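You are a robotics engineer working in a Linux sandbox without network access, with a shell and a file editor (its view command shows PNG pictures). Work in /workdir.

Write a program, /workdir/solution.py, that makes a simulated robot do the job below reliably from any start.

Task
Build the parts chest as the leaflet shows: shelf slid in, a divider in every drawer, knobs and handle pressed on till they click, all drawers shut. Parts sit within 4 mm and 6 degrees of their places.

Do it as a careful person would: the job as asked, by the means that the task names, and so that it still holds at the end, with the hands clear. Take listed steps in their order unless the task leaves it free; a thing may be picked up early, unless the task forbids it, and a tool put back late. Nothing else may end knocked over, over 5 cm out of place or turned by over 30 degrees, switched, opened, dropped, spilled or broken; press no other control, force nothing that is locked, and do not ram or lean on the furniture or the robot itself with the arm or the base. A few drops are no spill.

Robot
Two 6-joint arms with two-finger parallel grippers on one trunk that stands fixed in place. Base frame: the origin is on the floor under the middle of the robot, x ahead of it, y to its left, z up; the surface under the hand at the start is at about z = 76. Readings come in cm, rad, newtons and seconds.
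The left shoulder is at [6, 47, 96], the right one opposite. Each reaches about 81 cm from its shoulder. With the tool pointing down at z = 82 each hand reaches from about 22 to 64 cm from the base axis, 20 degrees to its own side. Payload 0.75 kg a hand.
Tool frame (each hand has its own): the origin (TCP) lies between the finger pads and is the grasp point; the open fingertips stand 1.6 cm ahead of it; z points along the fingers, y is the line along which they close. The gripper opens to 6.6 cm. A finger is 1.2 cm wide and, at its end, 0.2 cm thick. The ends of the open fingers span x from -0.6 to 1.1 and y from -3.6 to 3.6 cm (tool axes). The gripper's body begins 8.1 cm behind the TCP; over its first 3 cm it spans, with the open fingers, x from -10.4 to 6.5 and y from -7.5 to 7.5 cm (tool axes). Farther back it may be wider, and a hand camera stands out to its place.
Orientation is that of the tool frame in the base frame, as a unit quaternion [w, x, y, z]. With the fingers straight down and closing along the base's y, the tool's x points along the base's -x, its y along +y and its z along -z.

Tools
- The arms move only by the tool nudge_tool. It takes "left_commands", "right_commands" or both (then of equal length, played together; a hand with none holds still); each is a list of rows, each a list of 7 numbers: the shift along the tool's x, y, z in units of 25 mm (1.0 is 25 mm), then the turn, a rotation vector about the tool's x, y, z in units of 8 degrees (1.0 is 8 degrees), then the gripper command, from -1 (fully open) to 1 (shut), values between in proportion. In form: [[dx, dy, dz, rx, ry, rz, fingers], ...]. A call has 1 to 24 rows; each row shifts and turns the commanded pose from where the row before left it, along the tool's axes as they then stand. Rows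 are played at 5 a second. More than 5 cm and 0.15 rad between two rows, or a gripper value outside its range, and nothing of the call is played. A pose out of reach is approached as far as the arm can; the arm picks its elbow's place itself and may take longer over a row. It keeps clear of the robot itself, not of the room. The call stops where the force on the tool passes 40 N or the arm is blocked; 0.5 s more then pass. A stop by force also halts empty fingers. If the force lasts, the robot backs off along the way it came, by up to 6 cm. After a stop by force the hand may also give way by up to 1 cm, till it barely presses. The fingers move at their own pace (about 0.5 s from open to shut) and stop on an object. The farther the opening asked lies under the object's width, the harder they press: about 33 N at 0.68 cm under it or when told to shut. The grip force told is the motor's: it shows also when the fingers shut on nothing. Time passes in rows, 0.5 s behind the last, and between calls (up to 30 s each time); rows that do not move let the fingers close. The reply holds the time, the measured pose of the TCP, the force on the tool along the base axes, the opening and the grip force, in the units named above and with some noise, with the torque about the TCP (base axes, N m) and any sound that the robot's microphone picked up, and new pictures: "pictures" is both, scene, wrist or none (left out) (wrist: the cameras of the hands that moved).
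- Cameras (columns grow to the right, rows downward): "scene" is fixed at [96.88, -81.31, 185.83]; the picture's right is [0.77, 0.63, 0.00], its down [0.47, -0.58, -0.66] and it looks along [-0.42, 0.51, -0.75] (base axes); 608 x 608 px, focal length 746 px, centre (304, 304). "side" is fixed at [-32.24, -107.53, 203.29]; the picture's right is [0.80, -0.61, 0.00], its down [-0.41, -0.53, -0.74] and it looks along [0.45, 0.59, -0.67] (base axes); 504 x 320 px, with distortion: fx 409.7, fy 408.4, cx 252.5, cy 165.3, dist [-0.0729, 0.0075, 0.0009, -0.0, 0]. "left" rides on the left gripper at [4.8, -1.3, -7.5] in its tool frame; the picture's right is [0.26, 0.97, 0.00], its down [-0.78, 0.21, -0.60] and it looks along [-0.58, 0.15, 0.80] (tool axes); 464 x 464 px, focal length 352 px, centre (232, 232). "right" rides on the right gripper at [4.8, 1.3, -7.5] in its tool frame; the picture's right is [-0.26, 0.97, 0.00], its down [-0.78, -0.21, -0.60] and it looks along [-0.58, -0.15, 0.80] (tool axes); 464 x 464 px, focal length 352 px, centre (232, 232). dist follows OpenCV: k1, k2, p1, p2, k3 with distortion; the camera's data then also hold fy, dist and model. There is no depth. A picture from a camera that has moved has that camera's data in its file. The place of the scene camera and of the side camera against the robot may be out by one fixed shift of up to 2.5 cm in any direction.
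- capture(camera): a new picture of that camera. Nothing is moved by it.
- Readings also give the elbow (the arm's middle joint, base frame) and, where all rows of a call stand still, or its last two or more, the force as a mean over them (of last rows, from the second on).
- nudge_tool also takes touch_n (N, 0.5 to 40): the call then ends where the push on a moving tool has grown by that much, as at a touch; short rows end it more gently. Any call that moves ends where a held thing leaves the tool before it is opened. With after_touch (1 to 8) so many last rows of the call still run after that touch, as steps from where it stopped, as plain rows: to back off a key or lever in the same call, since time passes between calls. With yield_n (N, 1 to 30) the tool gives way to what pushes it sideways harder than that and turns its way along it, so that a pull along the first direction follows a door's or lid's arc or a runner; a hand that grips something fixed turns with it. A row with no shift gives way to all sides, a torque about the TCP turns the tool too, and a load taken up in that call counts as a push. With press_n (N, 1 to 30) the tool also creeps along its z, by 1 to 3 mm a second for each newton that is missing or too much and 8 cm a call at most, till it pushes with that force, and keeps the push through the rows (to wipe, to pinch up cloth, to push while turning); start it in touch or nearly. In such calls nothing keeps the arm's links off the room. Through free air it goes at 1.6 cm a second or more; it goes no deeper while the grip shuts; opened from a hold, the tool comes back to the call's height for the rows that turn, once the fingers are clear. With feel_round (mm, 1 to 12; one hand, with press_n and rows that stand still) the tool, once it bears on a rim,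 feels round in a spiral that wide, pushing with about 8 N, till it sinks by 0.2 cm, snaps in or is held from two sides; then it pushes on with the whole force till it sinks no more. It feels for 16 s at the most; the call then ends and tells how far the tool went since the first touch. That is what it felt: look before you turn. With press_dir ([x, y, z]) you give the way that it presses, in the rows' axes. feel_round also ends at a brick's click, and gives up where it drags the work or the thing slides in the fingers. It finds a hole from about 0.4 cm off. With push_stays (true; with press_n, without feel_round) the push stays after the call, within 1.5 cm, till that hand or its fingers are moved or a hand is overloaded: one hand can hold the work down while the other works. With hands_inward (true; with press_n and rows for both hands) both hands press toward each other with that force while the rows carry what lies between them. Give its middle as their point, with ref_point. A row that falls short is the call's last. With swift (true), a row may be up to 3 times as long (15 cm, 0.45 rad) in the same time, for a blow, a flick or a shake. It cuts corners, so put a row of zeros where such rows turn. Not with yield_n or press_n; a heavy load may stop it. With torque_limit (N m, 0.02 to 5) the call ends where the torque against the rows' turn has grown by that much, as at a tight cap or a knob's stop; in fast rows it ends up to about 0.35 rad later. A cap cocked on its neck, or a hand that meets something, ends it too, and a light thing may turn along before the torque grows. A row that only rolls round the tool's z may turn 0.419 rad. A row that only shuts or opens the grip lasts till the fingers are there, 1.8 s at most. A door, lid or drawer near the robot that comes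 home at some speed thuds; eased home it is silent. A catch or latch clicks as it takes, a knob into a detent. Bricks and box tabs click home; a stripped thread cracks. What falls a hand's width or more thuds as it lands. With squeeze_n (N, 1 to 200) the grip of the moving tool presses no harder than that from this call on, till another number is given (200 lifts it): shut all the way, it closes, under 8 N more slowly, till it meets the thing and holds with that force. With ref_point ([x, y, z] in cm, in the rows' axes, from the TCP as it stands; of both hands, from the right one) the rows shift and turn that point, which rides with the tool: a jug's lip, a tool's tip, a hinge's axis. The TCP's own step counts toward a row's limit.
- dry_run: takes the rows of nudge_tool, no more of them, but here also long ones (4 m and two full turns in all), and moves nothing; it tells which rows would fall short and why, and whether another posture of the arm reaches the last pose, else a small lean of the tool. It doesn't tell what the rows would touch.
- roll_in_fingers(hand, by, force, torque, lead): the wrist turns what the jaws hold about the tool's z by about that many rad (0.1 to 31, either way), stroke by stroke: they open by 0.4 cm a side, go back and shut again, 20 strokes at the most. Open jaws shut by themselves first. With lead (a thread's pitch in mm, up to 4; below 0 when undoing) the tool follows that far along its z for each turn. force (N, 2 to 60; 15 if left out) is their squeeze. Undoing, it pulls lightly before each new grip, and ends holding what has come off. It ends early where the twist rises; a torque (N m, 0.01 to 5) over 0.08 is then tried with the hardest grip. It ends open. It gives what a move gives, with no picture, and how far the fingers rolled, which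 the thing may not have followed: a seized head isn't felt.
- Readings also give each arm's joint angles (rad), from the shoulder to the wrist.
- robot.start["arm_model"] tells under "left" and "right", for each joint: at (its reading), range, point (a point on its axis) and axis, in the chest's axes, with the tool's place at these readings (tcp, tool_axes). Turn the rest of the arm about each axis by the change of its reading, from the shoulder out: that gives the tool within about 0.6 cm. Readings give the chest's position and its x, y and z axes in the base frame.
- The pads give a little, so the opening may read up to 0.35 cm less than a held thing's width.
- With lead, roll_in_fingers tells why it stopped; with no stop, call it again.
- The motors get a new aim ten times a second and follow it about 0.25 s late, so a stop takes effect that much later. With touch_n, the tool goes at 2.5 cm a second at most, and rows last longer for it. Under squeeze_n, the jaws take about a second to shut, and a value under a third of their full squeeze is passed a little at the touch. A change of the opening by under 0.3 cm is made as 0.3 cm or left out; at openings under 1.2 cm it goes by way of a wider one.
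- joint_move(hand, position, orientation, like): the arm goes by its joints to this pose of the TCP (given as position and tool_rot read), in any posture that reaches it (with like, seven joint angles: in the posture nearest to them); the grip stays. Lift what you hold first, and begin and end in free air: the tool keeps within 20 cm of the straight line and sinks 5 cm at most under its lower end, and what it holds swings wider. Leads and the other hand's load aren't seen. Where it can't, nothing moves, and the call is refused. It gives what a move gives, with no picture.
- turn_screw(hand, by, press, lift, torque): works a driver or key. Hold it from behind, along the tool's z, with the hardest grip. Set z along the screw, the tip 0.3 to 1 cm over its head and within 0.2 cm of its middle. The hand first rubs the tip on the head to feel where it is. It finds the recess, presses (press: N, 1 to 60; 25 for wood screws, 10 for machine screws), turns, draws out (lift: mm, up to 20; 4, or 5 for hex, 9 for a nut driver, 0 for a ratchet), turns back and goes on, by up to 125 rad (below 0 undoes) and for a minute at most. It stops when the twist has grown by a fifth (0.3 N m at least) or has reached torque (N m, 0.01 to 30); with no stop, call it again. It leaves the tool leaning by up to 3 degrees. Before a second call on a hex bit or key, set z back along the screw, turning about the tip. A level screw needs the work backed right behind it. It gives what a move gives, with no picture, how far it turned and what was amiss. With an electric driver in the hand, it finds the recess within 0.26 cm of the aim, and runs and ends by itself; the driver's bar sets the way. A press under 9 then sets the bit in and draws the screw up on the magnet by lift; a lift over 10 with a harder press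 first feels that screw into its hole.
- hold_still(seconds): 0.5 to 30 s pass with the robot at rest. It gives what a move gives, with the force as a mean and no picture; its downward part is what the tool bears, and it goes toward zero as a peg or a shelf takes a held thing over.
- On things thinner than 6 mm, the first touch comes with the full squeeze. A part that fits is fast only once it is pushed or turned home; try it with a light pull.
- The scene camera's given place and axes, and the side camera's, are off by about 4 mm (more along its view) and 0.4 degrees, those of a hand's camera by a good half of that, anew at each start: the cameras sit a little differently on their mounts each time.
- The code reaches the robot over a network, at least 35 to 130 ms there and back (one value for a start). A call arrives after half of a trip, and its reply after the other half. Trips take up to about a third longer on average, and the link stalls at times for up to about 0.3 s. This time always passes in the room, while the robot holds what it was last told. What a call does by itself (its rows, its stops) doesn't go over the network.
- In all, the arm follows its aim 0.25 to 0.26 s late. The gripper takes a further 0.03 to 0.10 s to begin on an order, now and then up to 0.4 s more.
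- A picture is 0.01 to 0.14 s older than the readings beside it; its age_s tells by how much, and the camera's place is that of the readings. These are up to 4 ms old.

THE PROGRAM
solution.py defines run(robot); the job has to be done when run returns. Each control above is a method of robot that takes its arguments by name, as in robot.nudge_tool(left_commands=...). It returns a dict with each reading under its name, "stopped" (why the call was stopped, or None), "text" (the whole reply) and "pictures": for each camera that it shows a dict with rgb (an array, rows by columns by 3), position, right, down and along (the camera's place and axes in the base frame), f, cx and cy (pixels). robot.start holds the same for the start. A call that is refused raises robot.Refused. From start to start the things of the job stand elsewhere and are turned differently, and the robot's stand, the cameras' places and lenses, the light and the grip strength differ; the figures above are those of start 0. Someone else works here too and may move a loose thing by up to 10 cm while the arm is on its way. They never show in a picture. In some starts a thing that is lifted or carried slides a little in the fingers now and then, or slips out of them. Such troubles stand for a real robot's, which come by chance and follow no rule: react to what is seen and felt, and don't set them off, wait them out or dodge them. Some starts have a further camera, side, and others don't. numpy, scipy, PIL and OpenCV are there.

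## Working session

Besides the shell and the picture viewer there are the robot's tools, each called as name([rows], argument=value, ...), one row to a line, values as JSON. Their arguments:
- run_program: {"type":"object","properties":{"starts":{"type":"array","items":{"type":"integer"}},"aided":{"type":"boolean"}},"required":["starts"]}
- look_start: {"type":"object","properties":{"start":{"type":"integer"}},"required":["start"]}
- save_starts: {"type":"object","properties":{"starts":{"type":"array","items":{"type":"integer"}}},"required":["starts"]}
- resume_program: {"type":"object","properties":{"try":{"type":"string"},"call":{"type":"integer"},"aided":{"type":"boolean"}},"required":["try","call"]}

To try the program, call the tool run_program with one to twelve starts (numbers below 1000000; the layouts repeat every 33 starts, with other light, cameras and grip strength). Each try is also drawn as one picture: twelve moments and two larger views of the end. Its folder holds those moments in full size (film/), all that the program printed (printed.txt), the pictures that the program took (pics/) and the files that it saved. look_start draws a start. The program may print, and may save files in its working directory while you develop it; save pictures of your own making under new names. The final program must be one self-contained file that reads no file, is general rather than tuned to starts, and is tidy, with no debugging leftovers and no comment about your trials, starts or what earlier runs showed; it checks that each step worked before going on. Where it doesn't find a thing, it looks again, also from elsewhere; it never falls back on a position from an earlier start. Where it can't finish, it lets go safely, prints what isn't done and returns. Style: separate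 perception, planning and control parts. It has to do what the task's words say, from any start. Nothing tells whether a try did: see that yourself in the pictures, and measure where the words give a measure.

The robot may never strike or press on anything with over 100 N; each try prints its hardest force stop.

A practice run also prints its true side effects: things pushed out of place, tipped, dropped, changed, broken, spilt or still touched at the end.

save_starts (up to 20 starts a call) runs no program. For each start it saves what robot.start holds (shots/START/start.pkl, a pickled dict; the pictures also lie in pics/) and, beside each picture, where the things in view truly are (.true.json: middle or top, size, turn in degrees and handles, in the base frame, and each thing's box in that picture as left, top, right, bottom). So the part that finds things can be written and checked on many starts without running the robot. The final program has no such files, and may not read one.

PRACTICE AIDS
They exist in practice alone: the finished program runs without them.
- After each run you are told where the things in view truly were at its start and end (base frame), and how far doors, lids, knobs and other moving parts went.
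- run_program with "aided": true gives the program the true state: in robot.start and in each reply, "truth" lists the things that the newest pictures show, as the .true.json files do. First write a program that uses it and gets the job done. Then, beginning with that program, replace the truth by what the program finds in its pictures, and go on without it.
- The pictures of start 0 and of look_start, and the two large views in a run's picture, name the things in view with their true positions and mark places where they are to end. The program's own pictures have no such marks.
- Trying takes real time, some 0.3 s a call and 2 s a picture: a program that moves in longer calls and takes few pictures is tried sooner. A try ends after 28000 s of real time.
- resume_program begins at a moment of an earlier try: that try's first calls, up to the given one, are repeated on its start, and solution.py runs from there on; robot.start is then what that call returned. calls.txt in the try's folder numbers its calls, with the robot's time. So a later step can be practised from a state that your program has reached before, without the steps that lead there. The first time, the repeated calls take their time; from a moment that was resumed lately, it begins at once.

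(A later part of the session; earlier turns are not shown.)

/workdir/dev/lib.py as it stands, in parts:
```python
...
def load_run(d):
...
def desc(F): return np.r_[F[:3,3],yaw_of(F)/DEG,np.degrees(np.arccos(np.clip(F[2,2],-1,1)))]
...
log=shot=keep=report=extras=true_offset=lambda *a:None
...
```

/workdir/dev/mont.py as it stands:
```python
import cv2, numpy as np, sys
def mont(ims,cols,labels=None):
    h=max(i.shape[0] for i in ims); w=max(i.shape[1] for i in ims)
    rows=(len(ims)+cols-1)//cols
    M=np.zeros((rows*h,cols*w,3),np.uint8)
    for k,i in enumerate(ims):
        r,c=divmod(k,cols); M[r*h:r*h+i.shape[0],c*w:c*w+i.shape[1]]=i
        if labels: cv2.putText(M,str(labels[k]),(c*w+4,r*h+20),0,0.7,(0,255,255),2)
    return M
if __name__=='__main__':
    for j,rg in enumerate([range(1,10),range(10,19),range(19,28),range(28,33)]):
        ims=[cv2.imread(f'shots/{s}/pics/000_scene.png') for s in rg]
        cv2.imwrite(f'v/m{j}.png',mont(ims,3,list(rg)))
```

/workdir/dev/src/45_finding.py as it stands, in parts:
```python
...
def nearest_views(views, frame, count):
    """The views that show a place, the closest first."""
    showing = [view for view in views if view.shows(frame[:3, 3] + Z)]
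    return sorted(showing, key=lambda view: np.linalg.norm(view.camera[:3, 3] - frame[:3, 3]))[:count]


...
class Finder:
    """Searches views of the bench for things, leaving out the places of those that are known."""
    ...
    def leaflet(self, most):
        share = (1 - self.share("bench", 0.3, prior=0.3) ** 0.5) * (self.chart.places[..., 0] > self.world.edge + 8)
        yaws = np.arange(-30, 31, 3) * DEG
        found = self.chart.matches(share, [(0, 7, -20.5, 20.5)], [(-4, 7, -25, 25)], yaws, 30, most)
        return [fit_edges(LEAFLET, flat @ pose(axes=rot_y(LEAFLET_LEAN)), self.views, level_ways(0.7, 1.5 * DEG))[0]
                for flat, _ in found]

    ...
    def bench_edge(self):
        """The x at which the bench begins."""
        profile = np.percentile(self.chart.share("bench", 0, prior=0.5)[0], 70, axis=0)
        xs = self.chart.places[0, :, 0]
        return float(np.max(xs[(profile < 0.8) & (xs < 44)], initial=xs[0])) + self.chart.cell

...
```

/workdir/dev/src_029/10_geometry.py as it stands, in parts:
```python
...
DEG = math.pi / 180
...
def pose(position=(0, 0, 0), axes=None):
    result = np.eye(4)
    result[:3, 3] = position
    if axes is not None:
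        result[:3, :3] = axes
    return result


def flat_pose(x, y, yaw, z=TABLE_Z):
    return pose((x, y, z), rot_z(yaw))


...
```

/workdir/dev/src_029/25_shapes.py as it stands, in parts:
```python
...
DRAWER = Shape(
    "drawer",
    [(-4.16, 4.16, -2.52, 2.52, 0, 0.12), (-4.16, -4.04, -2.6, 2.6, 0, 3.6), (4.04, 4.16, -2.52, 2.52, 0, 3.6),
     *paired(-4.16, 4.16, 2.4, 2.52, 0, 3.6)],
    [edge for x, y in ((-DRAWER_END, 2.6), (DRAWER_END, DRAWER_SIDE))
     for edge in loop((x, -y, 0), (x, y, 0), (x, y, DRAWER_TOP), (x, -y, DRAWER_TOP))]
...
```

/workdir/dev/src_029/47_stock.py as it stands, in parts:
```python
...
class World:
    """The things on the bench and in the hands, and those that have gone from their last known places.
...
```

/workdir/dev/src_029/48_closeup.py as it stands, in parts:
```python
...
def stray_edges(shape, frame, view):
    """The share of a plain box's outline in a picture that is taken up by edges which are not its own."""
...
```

View /workdir/v/a.png

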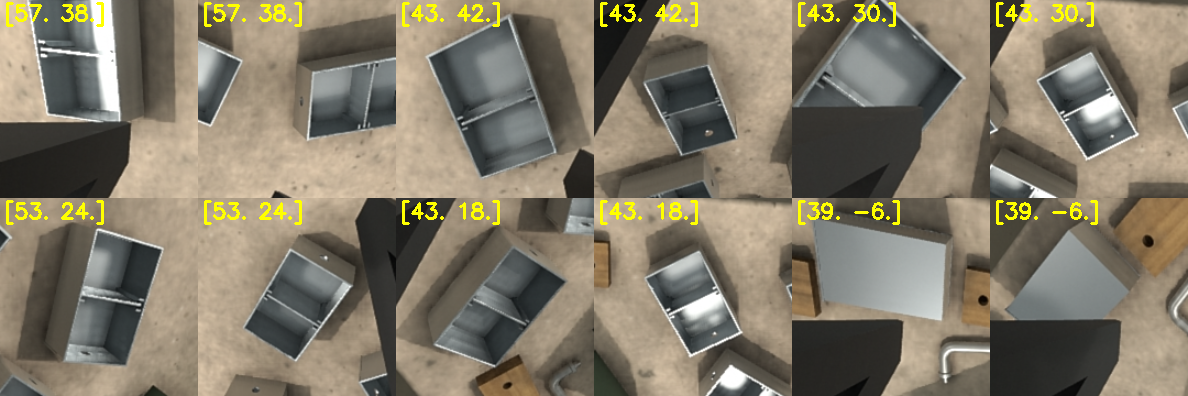

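```bash
cd /workdir/dev; cat > t_ud2.py <<'EOF'
from lib import *
import re
num=lambda s:[float(x) for x in re.findall(r'-?\d+\.?\d*(?:e-?\d+)?',s)]
out=[]
for d in sorted(sum([glob.glob(f'/workdir/runs/{r}_start*') for r in sys.argv[1:]],[])):
    D,arms,V=load_run(d); c0=min(v.call for v in V['tour']); W=[v for v in V['tour'] if v.call==c0]
    L=[l for l in open(d+'/log.txt') if l.startswith(f'[{c0}]')]
    Fs=[num(l.split('drawer')[1]) for l in L if 'found drawer' in l]; Fs=[flat_pose(f[0],f[1],f[3]*DEG) for f in Fs]
    S=[np.median([stray_edges(DRAWER,F,v) for v in nearest_views(W,F@pose(DRAWER.middle),4)]) for F in Fs]
    w=World(); f=Finder(W,w); w.edge=f.bench_edge(); lf=f.leaflet(1); old=[num(l.split('leaflet')[1]) for l in L if 'found leaflet' in l][0]
    e=np.linalg.norm(lf[0][:2,3]-old[:2])
    print(d[-3:],'%.2f-%.2f'%(min(S),max(S)),'' if e<.3 else f'LEAF {desc(lf[0]).round(1)}',end='; ',flush=True)
EOF
python3 t_ud2.py 028 029 030 031
```

```text
157 0.21-0.31 ; 158 0.14-0.41 ; 159 0.16-0.27 ; 160 0.24-0.33 ; 161 0.19-0.38 ; 163 0.17-0.37 ; 164 0.15-0.24 ; 166 0.15-0.27 ; 170 0.24-0.35 ; 181 0.18-0.38 ; 183 0.21-0.32 ; 186 0.21-0.30 ; 198 0.19-0.30 ; 199 0.13-0.26 ; 200 0.16-0.28 ; 201 0.15-0.29 ; 202 0.17-0.34 ; 203 0.24-0.37 ; 204 0.19-0.29 ; 205 0.17-0.34 ; 206 0.24-0.28 ; 214 0.18-0.32 ; 225 0.23-0.36 ; 229 0.20-0.36 ; 232 0.17-0.31 ; 233 0.16-0.28 ; 235 0.16-0.28 ; 236 0.21-0.37 ; 238 0.18-0.34 ; 240 0.17-0.28 ; 241 0.23-0.28 ; 243 0.18-0.32 ; 245 0.20-0.32 ; 247 0.18-0.30 ; 233 0.16-0.28 ; 235 0.16-0.29 ; 240 0.18-0.28 ; 243 0.17-0.31 ; 248 0.17-0.31 ; 250 0.21-0.28 ; 252 0.22-0.26 LEAF [74.2  6.5 76.  -7.3 22. ]; 255 0.18-0.39 ; 258 0.15-0.28 ; 260 0.23-0.37 ; 
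```

```bash
cd /workdir/dev; wc -l src/*
```

```text
    23 src/00_head.py
   130 src/10_geometry.py
   136 src/20_kinematics.py
   198 src/25_shapes.py
   194 src/30_views.py
   206 src/40_edges.py
   297 src/45_finding.py
   139 src/47_stock.py
    66 src/48_closeup.py
    77 src/50_relief.py
   102 src/52_grips.py
   263 src/55_routes.py
   218 src/56_paths.py
   155 src/57_fittings.py
   132 src/58_stations.py
   212 src/60_control.py
   354 src/70_skills.py
   170 src/75_docking.py
   287 src/80_job.py
  3359 total
```

```bash
cd /workdir/dev; cat src/00_head.py src/10_geometry.py src/25_shapes.py src/45_finding.py src/47_stock.py
```

```text
"""Builds the parts chest: shelf, six dividers, six knobs, six drawers and the handle, in this order."""

import collections
import contextlib
import copy
import functools
import itertools
import math

import cv2
import numpy as np
from scipy import sparse
from scipy.sparse import csgraph

cv2.setNumThreads(1)


class Failure(Exception):
    """A step did not work."""


# A fit or a plan whose numbers degenerate counts as a failed step, too
MISHAPS = (Failure, ValueError, cv2.error)
# ---------------------------------------------------------------------------
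# Geometry: poses are 4 x 4 matrices, lengths are in cm, angles in rad
# ---------------------------------------------------------------------------

X, Y, Z = np.eye(3)
DEG = math.pi / 180
TABLE_Z = 76.0


def rotation(vector):
    return cv2.Rodrigues(np.asarray(vector, float))[0]


def rotation_vector(matrix):
    axis = 0.5 * np.array([matrix[2, 1] - matrix[1, 2], matrix[0, 2] - matrix[2, 0],
                           matrix[1, 0] - matrix[0, 1]])
    sine, cosine = np.linalg.norm(axis), 0.5 * (np.trace(matrix) - 1)
    if cosine < -0.99:
        return cv2.Rodrigues(np.ascontiguousarray(matrix))[0].ravel()
    return axis * (math.atan2(sine, cosine) / sine if sine > 1e-9 else 1.0)


def quaternion_matrix(q):
    w, x, y, z = np.asarray(q, float) / np.linalg.norm(q)
    return np.array([[1 - 2 * (y * y + z * z), 2 * (x * y - w * z), 2 * (x * z + w * y)],
                     [2 * (x * y + w * z), 1 - 2 * (x * x + z * z), 2 * (y * z - w * x)],
                     [2 * (x * z - w * y), 2 * (y * z + w * x), 1 - 2 * (x * x + y * y)]])


def rot_x(angle):
    c, s = math.cos(angle), math.sin(angle)
    return np.array([[1.0, 0, 0], [0, c, -s], [0, s, c]])


def rot_y(angle):
    c, s = math.cos(angle), math.sin(angle)
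    return np.array([[c, 0, s], [0, 1.0, 0], [-s, 0, c]])


def rot_z(angle):
    c, s = math.cos(angle), math.sin(angle)
    return np.array([[c, -s, 0], [s, c, 0], [0, 0, 1.0]])


def pose(position=(0, 0, 0), axes=None):
    result = np.eye(4)
    result[:3, 3] = position
    if axes is not None:
        result[:3, :3] = axes
    return result


def flat_pose(x, y, yaw, z=TABLE_Z):
    return pose((x, y, z), rot_z(yaw))


def flat_poses(states):
    """Frames on the bench for an array of (x, y, yaw)."""
    x, y, yaw = np.moveaxis(states, -1, 0)
    frames = np.tile(pose(Z * TABLE_Z), (*x.shape, 1, 1))
    frames[..., 0, 0] = frames[..., 1, 1] = np.cos(yaw)
    frames[..., 1, 0], frames[..., 0, 1] = np.sin(yaw), -np.sin(yaw)
    frames[..., 0, 3], frames[..., 1, 3] = x, y
    return frames


def flat_state(frames):
    yaws = np.arctan2(frames[..., 1, 0] - frames[..., 0, 1], frames[..., 0, 0] + frames[..., 1, 1])
    return np.stack([frames[..., 0, 3], frames[..., 1, 3], yaws], -1)


def inverse(frame):
    return pose(-frame[:3, :3].T @ frame[:3, 3], frame[:3, :3].T)


def apply(frame, points):
    return np.asarray(points, float) @ frame[:3, :3].T + frame[:3, 3]


def apply_each(frames, points):
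    """The points as each of many frames places them."""
    return (frames[:, :3, :3] @ points.T + frames[:, :3, 3:]).transpose(0, 2, 1)


def shifted(frames, offset):
    result = np.array(frames)
    result[..., :3, 3] += offset
    return result


def turned(frame, angle=math.pi):
    return frame @ pose(axes=rot_z(angle))


def distance(first, second):
    return float(np.linalg.norm(first[:3, 3] - second[:3, 3]))


def nudged(frame, twist):
    """The frame shifted and turned about its own origin, both along the outer axes."""
    return pose(frame[:3, 3] + twist[:3], rotation(twist[3:]) @ frame[:3, :3])


def difference(start, end):
    """The twist for which nudged(start, twist) is end."""
    return np.r_[end[:3, 3] - start[:3, 3], rotation_vector(end[:3, :3] @ start[:3, :3].T)]


def along_bench(start, end):
    """The start moved to the end as far as sliding and turning on a level does that."""
    return nudged(start, difference(start, end) * (1, 1, 0, 0, 0, 1))


def ramp(values, start, end):
    return np.clip((values - start) / (end - start), 0, 1)


def unit(vector):
    return np.asarray(vector, float) / np.linalg.norm(vector)


def cross(a, b):
    return np.stack([a[..., 1] * b[..., 2] - a[..., 2] * b[..., 1],
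                     a[..., 2] * b[..., 0] - a[..., 0] * b[..., 2],
                     a[..., 0] * b[..., 1] - a[..., 1] * b[..., 0]], -1)


def tool_axes(yaw=0.0, pitch=0.0, lean=0.0):
    """Fingers down, the camera looking toward yaw; pitch swings them that way, lean to its left."""
    return rot_z(yaw) @ rot_x(lean) @ rot_y(-pitch) @ np.diag([-1.0, 1.0, -1.0])
# ---------------------------------------------------------------------------
# The parts' shapes. A part's x runs from its front to its back, its z upward.
# ---------------------------------------------------------------------------


class Shape:
    """Solid boxes, and the edges that show in pictures, cut into short pieces.

    An edge is (start, end, radius); one with a radius is the axis of a rod whose outline shows.
    A lump is a cloud of points on a round body whose outline shows.
    Boxes that stand for rods hide only what lies behind their cores, which are smaller by the inset.
    The emphasis tells how much a change of lightness, of warmth and of greenness counts as an edge.
    """

    def __init__(self, name, boxes, edges, piece=1.0, opaque=True, lumps=(), inset=0.0, emphasis=(1, 1, 1)):
        self.name, self.opaque, self.lumps, self.inset, self.emphasis = name, opaque, list(lumps), inset, emphasis
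        bounds = np.sort(np.array(boxes, float).reshape(-1, 3, 2), axis=2)
        self.centres, self.halves = bounds.mean(2), np.diff(bounds, axis=2)[..., 0] / 2
        self.low, self.high = bounds[..., 0].min(0, initial=0), bounds[..., 1].max(0, initial=0)
        self.middle = (self.low + self.high) / 2
        pieces = []
        for start, end, radius in edges:
            start, end = np.array(start, float), np.array(end, float)
            count = max(1, round(np.linalg.norm(end - start) / piece))
            pieces += [np.r_[start + (end - start) * (index + 0.5) / count, (end - start) / count, side]
                       for index in range(count) for side in {radius, -radius}]
        pieces = np.reshape(pieces, (-1, 7))
        self.points, self.spans, self.radii = pieces[:, :3], pieces[:, 3:6], pieces[:, 6]

    def underside(self):
        """Points on the bottom and round the top of the box that holds the shape."""
        xs, ys = (np.linspace(low, high, int((high - low) / 1.6) + 2) for low, high in zip(self.low, self.high[:2]))
        return np.array([(x, y, self.low[2]) for x in xs for y in ys]
                        + [(x, y, self.high[2]) for x in xs[[0, -1]] for y in ys[[0, -1]]])

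    def resting(self, attitude):
        """Its frame over the origin when it touches the ground in some attitude, and the block that it then fills."""
        half = np.abs(attitude) @ (self.high - self.middle)
        return pose(half * Z - attitude @ self.middle, attitude), block(self.name, *half * (1, 1, 2))

    def joined(self, other, offset, marked=True):
        """This shape with another set square into it, whose edges count only if it is marked."""
        whole = copy.copy(self)
        if other.opaque:
            whole.centres = np.vstack([self.centres, other.centres + offset])
            whole.halves = np.vstack([self.halves, other.halves])
        if marked:
            whole.points = np.vstack([self.points, other.points + offset])
            whole.spans, whole.radii = np.vstack([self.spans, other.spans]), np.r_[self.radii, other.radii]
            whole.lumps = self.lumps + [lump + offset for lump in other.lumps]
        return whole


def strokes(*points, radius=0.0):
    return [(start, end, radius) for start, end in zip(points, points[1:])]


def loop(*points):
    return strokes(*points, points[0])


def level_loop(x0, x1, half_width, z):
    return loop((x0, -half_width, z), (x1, -half_width, z), (x1, half_width, z), (x0, half_width, z))


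def circle(centre, radius, u, v, count=10):
    reach = radius * (1 + 3.3 / count ** 2)
    return loop(*[centre + reach * (math.cos(angle) * u + math.sin(angle) * v)
                  for angle in np.arange(count) * 2 * math.pi / count])


def lathed(*profile):
    return np.array([(x, radius * math.cos(angle), radius * math.sin(angle))
                     for x, radius in profile for angle in np.arange(0, 360, 15) * DEG])


def both_sides(edges):
    flip = np.array([1, -1, 1])
    return edges + [(start * flip, end * flip, radius) for start, end, radius in edges]


def block_edges(half_depth, half_width, height):
    return (level_loop(-half_depth, half_depth, half_width, height)
            + level_loop(-half_depth, half_depth, half_width, 0)
            + both_sides([((x, half_width, 0), (x, half_width, height), 0.0)
                          for x in (-half_depth, half_depth)]))


def paired(x0, x1, y0, y1, z0, z1):
    return [(x0, x1, y0, y1, z0, z1), (x0, x1, -y0, -y1, z0, z1)]


def block(name, half_depth, half_width, height):
    return Shape(name, [(-half_depth, half_depth, -half_width, half_width, 0, height)],
                 block_edges(half_depth, half_width, height))


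CASE_FRONT, CASE_FLOOR, CASE_LEDGE, CASE_TOP, SOCKET_TOP = -4.45, 1.35, 5.48, 9.85, 10.7
BAY_PITCH, SOCKET_Y = 5.58, 4.0
SHELF_PLATE, RIB_Y, RIB_TOP = 0.12, 2.79, 1.5
SILL_EDGES = ([edge for z in (1.23, CASE_FLOOR) for edge in strokes((-4.45, -8.35, z), (-4.45, 8.35, z))]
              + both_sides([((-4.33, y, CASE_FLOOR), (-4.33, y, 2.73), 0.0) for y in (2.73, 2.85)]))
CASE = Shape(
    "case",
    [(-4.45, 4.45, -8.5, 8.5, 0, CASE_FLOOR), (-4.45, 4.45, -8.5, 8.5, 9.72, CASE_TOP),
     (4.3, 4.45, -8.5, 8.5, 0, CASE_TOP), *paired(-4.45, 4.45, 8.35, 8.5, 0, CASE_TOP),
     *paired(-0.55, 0.55, 3.45, 4.55, CASE_TOP, SOCKET_TOP)],
    block_edges(4.45, 8.5, CASE_TOP) + SILL_EDGES + strokes((-4.45, -8.35, 9.72), (-4.45, 8.35, 9.72))
    + both_sides(circle((0, SOCKET_Y, SOCKET_TOP), 0.7, X, Y, 8) + circle((0, SOCKET_Y, SOCKET_TOP), 0.35, X, Y, 6)
                 + strokes((0, SOCKET_Y, 10.0), (0, SOCKET_Y, 10.65), radius=0.7)),
    piece=1.4)

SHELF = Shape(
    "shelf",
    [(-4.2, 4.2, -8.2, 8.2, 0, SHELF_PLATE), *paired(-4.2, 4.2, 2.72, 2.84, 0, RIB_TOP)],
    both_sides(strokes((-4.2, 0, SHELF_PLATE), (-4.2, 7.95, SHELF_PLATE), (-3.6, 8.2, SHELF_PLATE),
                       (3.6, 8.2, SHELF_PLATE), (4.2, 7.95, SHELF_PLATE), (4.2, 0, SHELF_PLATE))
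               + strokes((-4.2, 2.72, SHELF_PLATE), (-4.2, 2.72, RIB_TOP), (4.2, 2.72, RIB_TOP),
                         (4.2, 2.72, SHELF_PLATE))
               + strokes((-4.2, 0, 0), (-4.2, 7.95, 0)) + strokes((4.2, 0, 0), (4.2, 7.95, 0))
               + strokes((-4.2, 2.84, SHELF_PLATE), (-4.2, 2.84, RIB_TOP), (4.2, 2.84, RIB_TOP),
                         (4.2, 2.84, SHELF_PLATE))),
    piece=1.3)

DRAWER_END, DRAWER_SIDE, DRAWER_TOP, DRAWER_WALL = 4.16, 2.52, 3.6, 0.12
GROOVE = np.array([0.3, 0.0, DRAWER_WALL])
HOLE = np.array([-DRAWER_END, 0.0, 1.8])
DRAWER = Shape(
    "drawer",
    [(-4.16, 4.16, -2.52, 2.52, 0, 0.12), (-4.16, -4.04, -2.6, 2.6, 0, 3.6), (4.04, 4.16, -2.52, 2.52, 0, 3.6),
     *paired(-4.16, 4.16, 2.4, 2.52, 0, 3.6)],
    [edge for x, y in ((-DRAWER_END, 2.6), (DRAWER_END, DRAWER_SIDE))
     for edge in loop((x, -y, 0), (x, y, 0), (x, y, DRAWER_TOP), (x, -y, DRAWER_TOP))]
    + both_sides([((-4.04, DRAWER_SIDE, z), (DRAWER_END, DRAWER_SIDE, z), 0.0) for z in (0, DRAWER_TOP)])
    + level_loop(-4.04, 4.04, 2.4, DRAWER_TOP) + circle(HOLE, 0.38, Y, Z, 8))

# A dropped drawer may come to rest aslant on something, on an end or on a side
SLANTS = [DRAWER.resting(rotation(sign * tilt * DEG * axis))[0]
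          for sign in (1, -1) for axis, tilt in ((Y, 9), (Y, 19), (X, 14), (X, 28))]
TUMBLES = [DRAWER.resting(rotation(sign * 90 * DEG * axis)) for sign in (1, -1) for axis in (X, Y)]

DIVIDER_TOP = 3.2
DIVIDER = Shape(
    "divider",
    [(-0.08, 0.08, -2.35, 2.35, 0, DIVIDER_TOP)],
    [edge for x in (-0.08, 0.08) for edge in loop((x, -2.35, 0), (x, 2.35, 0), (x, 2.35, 3.2), (x, -2.35, 3.2))],
    piece=0.8)

KNOB_RADIUS, KNOB_LENGTH, PIN_LENGTH = 0.8, 1.6, 0.8
KNOB = Shape(
    "knob", [(-KNOB_LENGTH, 0, -0.8, 0.8, -0.8, 0.8), (0, PIN_LENGTH, -0.3, 0.3, -0.3, 0.3)], [], opaque=False,
    lumps=[lathed((-1.6, 0.66), (-1.53, 0.76), (-1.4, 0.81), (-1.0, 0.82), (-0.55, 0.81), (0, 0.68)),
           lathed((0, 0.31), (0.3, 0.31), (0.6, 0.31), (0.8, 0.18))])

WIRE_RADIUS, BAR_Z, HANDLE_PIN = 0.46, 2.55, 0.7
COLLAR, PIN = lathed((0, 0.6), (0.2, 0.6), (0.3, 0.5)), lathed((0, 0.28), (-0.3, 0.28), (-0.56, 0.28), (-0.72, 0.17))
HANDLE = Shape(
    "handle",
    [(-0.46, 0.46, -3.8, 3.8, 2.1, 3.0), *paired(-0.5, 0.5, 3.5, 4.5, 0, 2.2),
     *paired(-0.28, 0.28, 3.72, 4.28, -HANDLE_PIN, 0)],
    both_sides(strokes((0, 0, BAR_Z), (0, 2.8, BAR_Z), (0, 3.4, 2.39), (0, 3.84, 1.95), (0, 4, 1.35), (0, 4, 0.4),
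                       radius=WIRE_RADIUS)),
    piece=0.5, inset=0.13, emphasis=(0.5, 2, 1.3),
    lumps=[lump[:, ::-1] + Y * y for y in (-SOCKET_Y, SOCKET_Y) for lump in (COLLAR, PIN)])
HANDLE_LYING, HANDLE_STANDING = pose((BAR_Z, 0, 0.62), rot_y(-93.5 * DEG)), pose(Z * HANDLE_PIN)

CASE_MARKS = Shape(
    "floor and ribs", [],
    SILL_EDGES + both_sides(strokes((-4.3, RIB_Y, 2.73), (3.0, RIB_Y, 2.73))
                            + strokes((-4.3, 8.35, CASE_FLOOR), (3.0, 8.35, CASE_FLOOR))), opaque=False)
DRAWER_MARKS = Shape(
    "hole and groove", [],
    circle(HOLE, 0.38, Y, Z, 10)
    + both_sides([((x, y, 0.6), (x, y, 3.2), 0.0) for x, y in ((0.44, 2.05), (0.72, 2.05), (0.72, 2.4))]),
    opaque=False)

RACK = block("rack", 3.2, 10.1, 1.6)
SLOTS = [pose((0, y, 0.8), rot_z(math.pi / 2)) for y in 3.2 * np.arange(-2.5, 3)]
LONG_STRIP = block("long strip", 2.0, 11.75, 1.2)
SHORT_STRIP = block("short strip", 2.0, 5.5, 1.2)
REST = Shape("rest", [*paired(-4.0, 4.0, 4.3, 5.8, 0, 1.6), (-1.2, 1.2, -4.3, 4.3, 0, 0.8)],
             both_sides(loop((-4, 4.3, 1.6), (4, 4.3, 1.6), (4, 5.8, 1.6), (-4, 5.8, 1.6))))
LEAFLET_LEAN = 22 * DEG
LEAFLET = Shape("leaflet", [(0, 8, -21, 21, -1, 30.6)],
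                loop((0, -21, 0.4), (0, 21, 0.4), (0, 21, 30.6), (0, -21, 30.6)), piece=2.5, opaque=False)


@functools.lru_cache
def hand_shape(opening):
    """A hand as it hides things from the other hand's camera."""
    depths = np.array([1.6, 0.6, -0.6, -2.0, -3.6, -7.7])
    low, high, inner, outer = (np.interp(-depths, -FINGER[:, 0], column) for column in FINGER.T[1:])
    fingers = [box for k in range(1, len(depths))
               for box in paired(low[k] - 0.1, high[k] + 0.1, opening / 2 + inner[k - 1], opening / 2 + outer[k] + 0.1,
                                 depths[k], depths[k - 1])]
    return Shape("hand", fingers + [(-3.9, 2.3, -7.7, 7.7, -10.4, -7.6), (2, 6.7, -3, 3, -10, -7.2),
                                    (-12, -3, -3.2, 3.2, -14.3, -9.5), (-4.1, 3, -3.2, 3.2, -23, -10)], [])
< truncated lines 352-509 >
...in))] = 0
        return share

    def blockers(self, frame):
        return [entry for entry in self.known if entry[0] in (CASE, DRAWER) and distance(entry[1], frame) > 1.5]

    def fit(self, shape, frame, ways, count=4, rounds=(1.0, 0.25)):
        views = nearest_views(self.views, frame @ pose(shape.middle), count)
        return fit_edges(shape, frame, views, ways, self.blockers(frame), rounds)

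    def faced(self, thing, frame, habit):
        """The frame, turned round if its front shows at the other end; habit favours the way the thing faced."""
        views = self.views if thing.shape is CASE else nearest_views(self.views, frame, 4)
        evidence = facing_evidence(thing, frame, views, self.blockers(frame))
        return frame if evidence + habit * frame[:3, 0] @ thing.frame[:3, 0] > 0 else turned(frame)

    def leaflet(self, most):
        share = (1 - self.share("bench", 0.3, prior=0.3) ** 0.5) * (self.chart.places[..., 0] > self.world.edge + 8)
        yaws = np.arange(-30, 31, 3) * DEG
        found = self.chart.matches(share, [(0, 7, -20.5, 20.5)], [(-4, 7, -25, 25)], yaws, 30, most)
        return [fit_edges(LEAFLET, flat @ pose(axes=rot_y(LEAFLET_LEAN)), self.views, level_ways(0.7, 1.5 * DEG))[0]
                for flat, _ in found]

    def case(self, most):
        found = self.chart.slabs(self.share("green", CASE_TOP, prior=0.6) ** 3, CASE, most)
        return best_fits([self.fit(CASE, flat, level_ways(0.5, 3 * DEG), 8) for flat, _ in found], 0.45)

    def drawers(self, most):
        """Only if too few show upright are other attitudes tried."""
        def patches(outline):
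            share = self.share("steel", outline.high[2], (CASE, DRAWER, SHELF, RACK), 0.3) ** 1.5
            return [flat for flat, _ in self.chart.slabs(share * self.workspace, outline, most + 4, rim=0.9)]

        level, flats = level_ways(0.3, 4 * DEG), patches(DRAWER)
        fits = [self.fit(DRAWER, flat, level) for flat in flats]
        if len(best_fits(fits, 0.85, most)) < most:
            ways = level + tilting_ways(0.15, 4 * DEG)
            others = [self.fit(DRAWER, flat @ slant, ways, rounds=(1.0, 0.5, 0.2))
                      for flat, fit in zip(flats, fits) if 0.35 < fit[1] < 0.85 for slant in SLANTS]
            others += [self.fit(DRAWER, flat @ frame, level, rounds=(1.5, 0.6, 0.2))
                       for frame, outline in TUMBLES for flat in patches(outline)[:most + 1]]
            log("drawers", [(desc(f), round(s, 2), c) for f, s, c in sorted(fits + others, key=lambda fit: -fit[1])[:4]])
            fits += [(frame, support - 0.05, count) for frame, support, count in others]
        return best_fits(fits, 0.66, most, DRAWER.middle, 3.3)

    def shelf(self, most):
        """The shelf may lie on the bench, on its rest or aslant with one edge on each."""
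        ways = level_ways(0.4, 3 * DEG) + tilting_ways(0.3, 4 * DEG)
        starts = [pose(Z * 0.2), pose(Z * 1.6)]
        starts += [pose(Z * height, rotation(sign * tilt * DEG * axis))
                   for sign in (1, -1) for height, tilt, axis in ((0.9, 11, Y), (1.5, 20, Y), (1.0, 7, X))]
        found = self.chart.slabs(self.share("steel", 1.2, (CASE, DRAWER, RACK)), SHELF, most)
        return best_fits([self.fit(SHELF, flat @ start, ways, rounds=(1.0, 0.5, 0.2))
                          for start in starts for flat, _ in found], 0.55)

    def handle(self, most):
        """The handle lies on its side or stands on its pins."""
        fits, bar, legs = [], [(-0.2, 0.2, -3.2, 3.2)], [(0.5, 2.6, 3.8, 4.2), (0.5, 2.6, -4.2, -3.8)]
        for stance, bars in ((HANDLE_LYING, bar + legs), (HANDLE_STANDING, bar)):
            share = np.sqrt(self.share("steel", apply(stance, Z * BAR_Z)[2], (CASE, DRAWER, SHELF, RACK), 0.5))
            wide = cv2.morphologyEx(share, cv2.MORPH_OPEN, np.ones((int(2.2 / self.chart.cell),) * 2))
            share[self.chart.places[..., 0] < self.world.edge] = 0
            found = self.chart.matches(np.maximum(share - wide, 0), bars, [(-1.5, bars[-1][1] + 1.5, -5.4, 5.4)],
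                                       np.arange(0, 360, 7.5) * DEG, 3, 3, 0.3)
            fits += [self.fit(HANDLE, flat @ stance, level_ways(0.25, 4 * DEG), 6) for flat, _ in found]
        if any(thing.shape is HANDLE for thing in self.world.lost):
            fits += [fit for case in self.world.all(CASE) for fit in self.handles_on(case.frame, bar + legs)]
        log("handles", [(desc(f), round(s, 2), c) for f, s, c in fits if s > 0.6])
        return best_fits([fit for fit in fits if apply(fit[0], Z * BAR_Z)[0] > self.world.edge + 1], 0.68, most)

    def handles_on(self, case, bars):
        """Fits of a handle that stands in the case's sockets or has toppled from them, maybe with a pin on one."""
        share = (1 - self.share("green", CASE_TOP + 0.6, prior=1.0)) * self.chart.covered(footprint(CASE, case, 0.5))
        found = self.chart.matches(share, bars, [(-1.5, 4.1, -5.4, 5.4)], np.arange(0, 360, 7.5) * DEG, 2, 4, 0.15)
        starts = [flat @ pose(Z * (CASE_TOP + 0.15)) @ HANDLE_LYING for flat, _ in found]
        ways = level_ways(0.25, 4 * DEG) + tilting_ways(0.1, 4 * DEG)
        return [self.fit(HANDLE, start, ways, 6, (1.0, 0.5, 0.2)) for start in starts + [case @ pose(Z * SOCKET_TOP)]]

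    def knobs(self, most):
        """A knob lies on the bench or on one of the strips."""
        raised = np.any([np.zeros(self.chart.size[::-1], bool)] + [
            self.chart.covered(footprint(*entry)) for entry in self.known if entry[0] in (LONG_STRIP, SHORT_STRIP)], 0)
        heights = KNOB_RADIUS + raised * LONG_STRIP.high[2]
        share = sum(self.share("red", height, (KNOB,), 0.2) * (heights == height) for height in np.unique(heights))
        found = self.chart.matches(share, [(-0.5, 0.5, -0.5, 0.5)], [(-2.2, 2.2, -2.2, 2.2)], [0.0], 1.6, most, 0.4)
        return [aim_knob(nearest_views(self.views, flat, 4), flat[:3, 3] + Z * heights[self.chart.cell_at(flat)])[0]
                for flat, _ in found]

    def dividers(self, most):
        """The dividers stand in the slots of the rack."""
        taken = [frame for shape, frame in self.known if shape is DIVIDER]
        slots = [rack @ slot for shape, rack in self.known if shape is RACK for slot in SLOTS]
        return best_fits([self.fit(DIVIDER, slot, level_ways(0.1, 1 * DEG)) for slot in slots
                          if all(distance(slot, frame) > 1.6 for frame in taken)], 0.5, most)

    def woodwork(self):
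        share = np.sqrt(self.share("wood", 1.3, (LONG_STRIP, RACK, SHORT_STRIP), 1.2, prior=0.1))
        return share * (self.chart.places[..., 1] < 30)

    def plank(self, shape):
        share = self.woodwork()
        if shape is RACK:
            share = cv2.morphologyEx(share, cv2.MORPH_CLOSE, np.ones((4, 4)))
        found = self.chart.slabs(share, shape, 1, step=4)
        return [self.fit(shape, flat, level_ways(0.3, 2 * DEG))[0] for flat, _ in found]

    def rest(self, most):
        """If the rest does not show, it is under the shelf that lies raised."""
        rails = [(-3.8, 3.8, 4.4, 5.7), (-3.8, 3.8, -5.7, -4.4), (-1, 1, -4.4, 4.4)]
        found = self.chart.matches(self.woodwork(), rails, [(-5, 5, -7, 7)], np.arange(-90, 90, 5) * DEG, 9, most, 0.25)
        hidden = [along_bench(flat_pose(0, 0, 0), shelf.frame) for shelf in self.world.all(SHELF)
                  if shelf.frame[2, 3] > TABLE_Z + 0.6]
        return [flat for flat, _ in found] or hidden

    def bench_edge(self):
        """The x at which the bench begins."""
        profile = np.percentile(self.chart.share("bench", 0, prior=0.5)[0], 70, axis=0)
        xs = self.chart.places[0, :, 0]
        return float(np.max(xs[(profile < 0.8) & (xs < 44)], initial=xs[0])) + self.chart.cell

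    def clutter(self):
        """Places of whatever else stands on the bench; its height is not known. In a glare the bench has no colour."""
        chart = self.chart
        share, weight = chart.share("bench", 1.0, prior=0.5)
        foreign = (share + chart.share("glare", 0.0)[0] < 0.3) & (weight > 0.2)
        foreign &= chart.places[..., 0] > self.world.edge + 8
        for shape, frame in self.known:
            foreign &= ~chart.covered(footprint(shape, frame, 3.5))
            if shape is LEAFLET:
                foreign &= ~chart.covered(apply(frame, [(x, y, 0) for x in (1, 40) for y in (-24, 24)]))
        _, labels, sizes, _ = cv2.connectedComponentsWithStats(foreign.astype(np.uint8))
        return chart.places[foreign & (sizes[labels, cv2.CC_STAT_AREA] * chart.cell ** 2 > 25)]

    def blind_spots(self):
        """Places beside the case that it hides from all the views."""
        chart = self.chart
        blind = chart.share("red", KNOB_RADIUS)[1] < 0.25
        return np.vstack([np.zeros((0, 2))] + [
            chart.places[blind & chart.covered(footprint(CASE, frame, 9)) & ~chart.covered(footprint(CASE, frame, 1.2))]
            for shape, frame in self.known if shape is CASE])
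# ---------------------------------------------------------------------------
# Perception: keeping stock of what stands where
# ---------------------------------------------------------------------------

STOCK = {LEAFLET: 1, CASE: 1, LONG_STRIP: 1, RACK: 1, SHORT_STRIP: 1,
         DIVIDER: 6, DRAWER: 6, SHELF: 1, REST: 1, KNOB: 6, HANDLE: 1}
PARTS = (CASE, SHELF, DIVIDER, KNOB, DRAWER, HANDLE)
UPRIGHT = math.cos(3 * DEG)


class Thing:
    """A loose thing or a part of one. The frames of its fitted parts are told in its own.

    A shelf is shaken if its case has been carried since it was first home.
    """

    def __init__(self, shape):
        self.shape, self.frame, self.fitted = shape, np.eye(4), []
        self.seat, self.home, self.shaken, self.setbacks = None, False, False, 0

    def placed(self, frame=None):
        frame = self.frame if frame is None else frame
        return [(self.shape, frame)] + [entry for part in self.fitted for entry in part.placed(frame @ part.frame)]

    @property
    def look(self):
        """The shape that it shows. Drawers have too much play in their bays to serve as marks of the case."""
        whole = self.shape
        for part in self.fitted:
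            whole = whole.joined(part.look, part.frame[:3, 3], part.home and part.shape not in (DRAWER, HANDLE))
        return whole

    def parts(self, shape):
        return [part for part in self.fitted if part.shape is shape]

    @property
    def askew(self):
        return self.shape is DRAWER and bool(self.frame[2, 2] < UPRIGHT)

    @property
    def radius(self):
        return float(np.linalg.norm(self.shape.high[:2]))

    @property
    def underside(self):
        return np.vstack([apply(seat, shape.underside) for shape, seat in self.placed(np.eye(4))
                          if shape is self.shape or shape is KNOB])


class World:
    """The things on the bench and in the hands, and those that have gone from their last known places.

    Shunned are the frames to which no path has been found in the present step.
    """

    def __init__(self):
        self.things, self.lost, self.shunned = [], [], []
        self.edge, self.clutter, self.blind = None, np.zeros((0, 2)), np.zeros((0, 2))

    def all(self, shape):
        return [thing for thing in self.things if thing.shape is shape]

    def placed(self, *without):
        return [entry for thing in self.things if thing not in without for entry in thing.placed()]

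    def lacking(self, shape):
        entries = self.placed() + [entry for thing in self.lost for entry in thing.placed()[1:]]
        return STOCK[shape] - sum(entry[0] is shape for entry in entries)

    def lose(self, thing):
        if thing in self.things:
            self.things.remove(thing)
            self.lost.append(thing)

    def regain(self, thing):
        self.lost.remove(thing)
        self.things.append(thing)

    def nearest_lost(self, shape, frame):
        """The distance to the nearest lost thing of a shape, and that thing."""
        return min(((distance(thing.frame, frame), thing) for thing in self.lost if thing.shape is shape),
                   key=lambda entry: entry[0], default=(math.inf, None))

    def fit(self, part, target, seat, short=0 * Z):
        self.things.remove(part)
        part.seat, part.frame = seat, shifted(seat, short)
        part.home, part.shaken = not np.any(short), False
        target.fitted.append(part)

    def unfit(self, part, target):
        target.fitted.remove(part)
        part.frame = target.frame @ part.frame
        self.lost.append(part)


def confirm_things(world, finder, held):
    """Sharpens the poses of the things that the views bear out, and loses those that they deny."""
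    for thing in [thing for thing in world.things if thing not in held]:
        frame, support, count = finder.fit(thing.look, thing.frame, level_ways(0.2, 2 * DEG))
        if thing.shape is KNOB and 0.55 < support < 0.85:
            frame, support, count = refit_knob((frame, support, count), frame, nearest_views(finder.views, frame, 3),
                                               level_ways(0.15, 7 * DEG), finder.blockers(frame))
        log("confirm", thing.shape.name, dd(thing.frame, frame), round(support, 2), count)
        if count >= 12 and support < (0.7 if thing.shape is DRAWER else 0.55):
            world.lose(thing)
        elif count >= 12:
            doubtful = thing.shape in (CASE, DRAWER) and not thing.parts(SHELF)
            thing.frame = finder.faced(thing, frame, 6) if doubtful else frame


def search_things(world, finder, shape):
    """Finds those that are lacking of a shape; each is taken for the lost one that was nearest."""
    frames = finder.find(shape, world.lacking(shape))
    for frame in sorted(frames, key=lambda found: world.nearest_lost(shape, found)[0]):
        known = world.nearest_lost(shape, frame)[1]
        thing = known or Thing(shape)
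        if shape in (CASE, DRAWER):
            frame = finder.faced(thing, frame, 100 if thing.parts(SHELF) else 6 if known or shape is DRAWER else 0)
        log("found", shape.name, desc(frame), known and dd(known.frame, frame))
        thing.frame = frame
        for divider in thing.parts(DIVIDER):
            divider.home &= frame[2, 2] > 0.7
        if known:
            world.lost.remove(known)
        world.things.append(thing)


def take_stock(world, views, held=()):
    finder = Finder(views, world)
    world.edge = world.edge or finder.bench_edge()
    confirm_things(world, finder, held)
    for shape in STOCK:
        if world.lacking(shape) > 0:
            search_things(world, finder, shape)
        for thing in [thing for thing in world.lost if thing.shape is shape and shape not in PARTS]:
            world.regain(thing)
    if not held:
        world.clutter = finder.clutter()
        world.blind = finder.blind_spots() if any(map(world.lacking, PARTS)) else np.zeros((0, 2))
```

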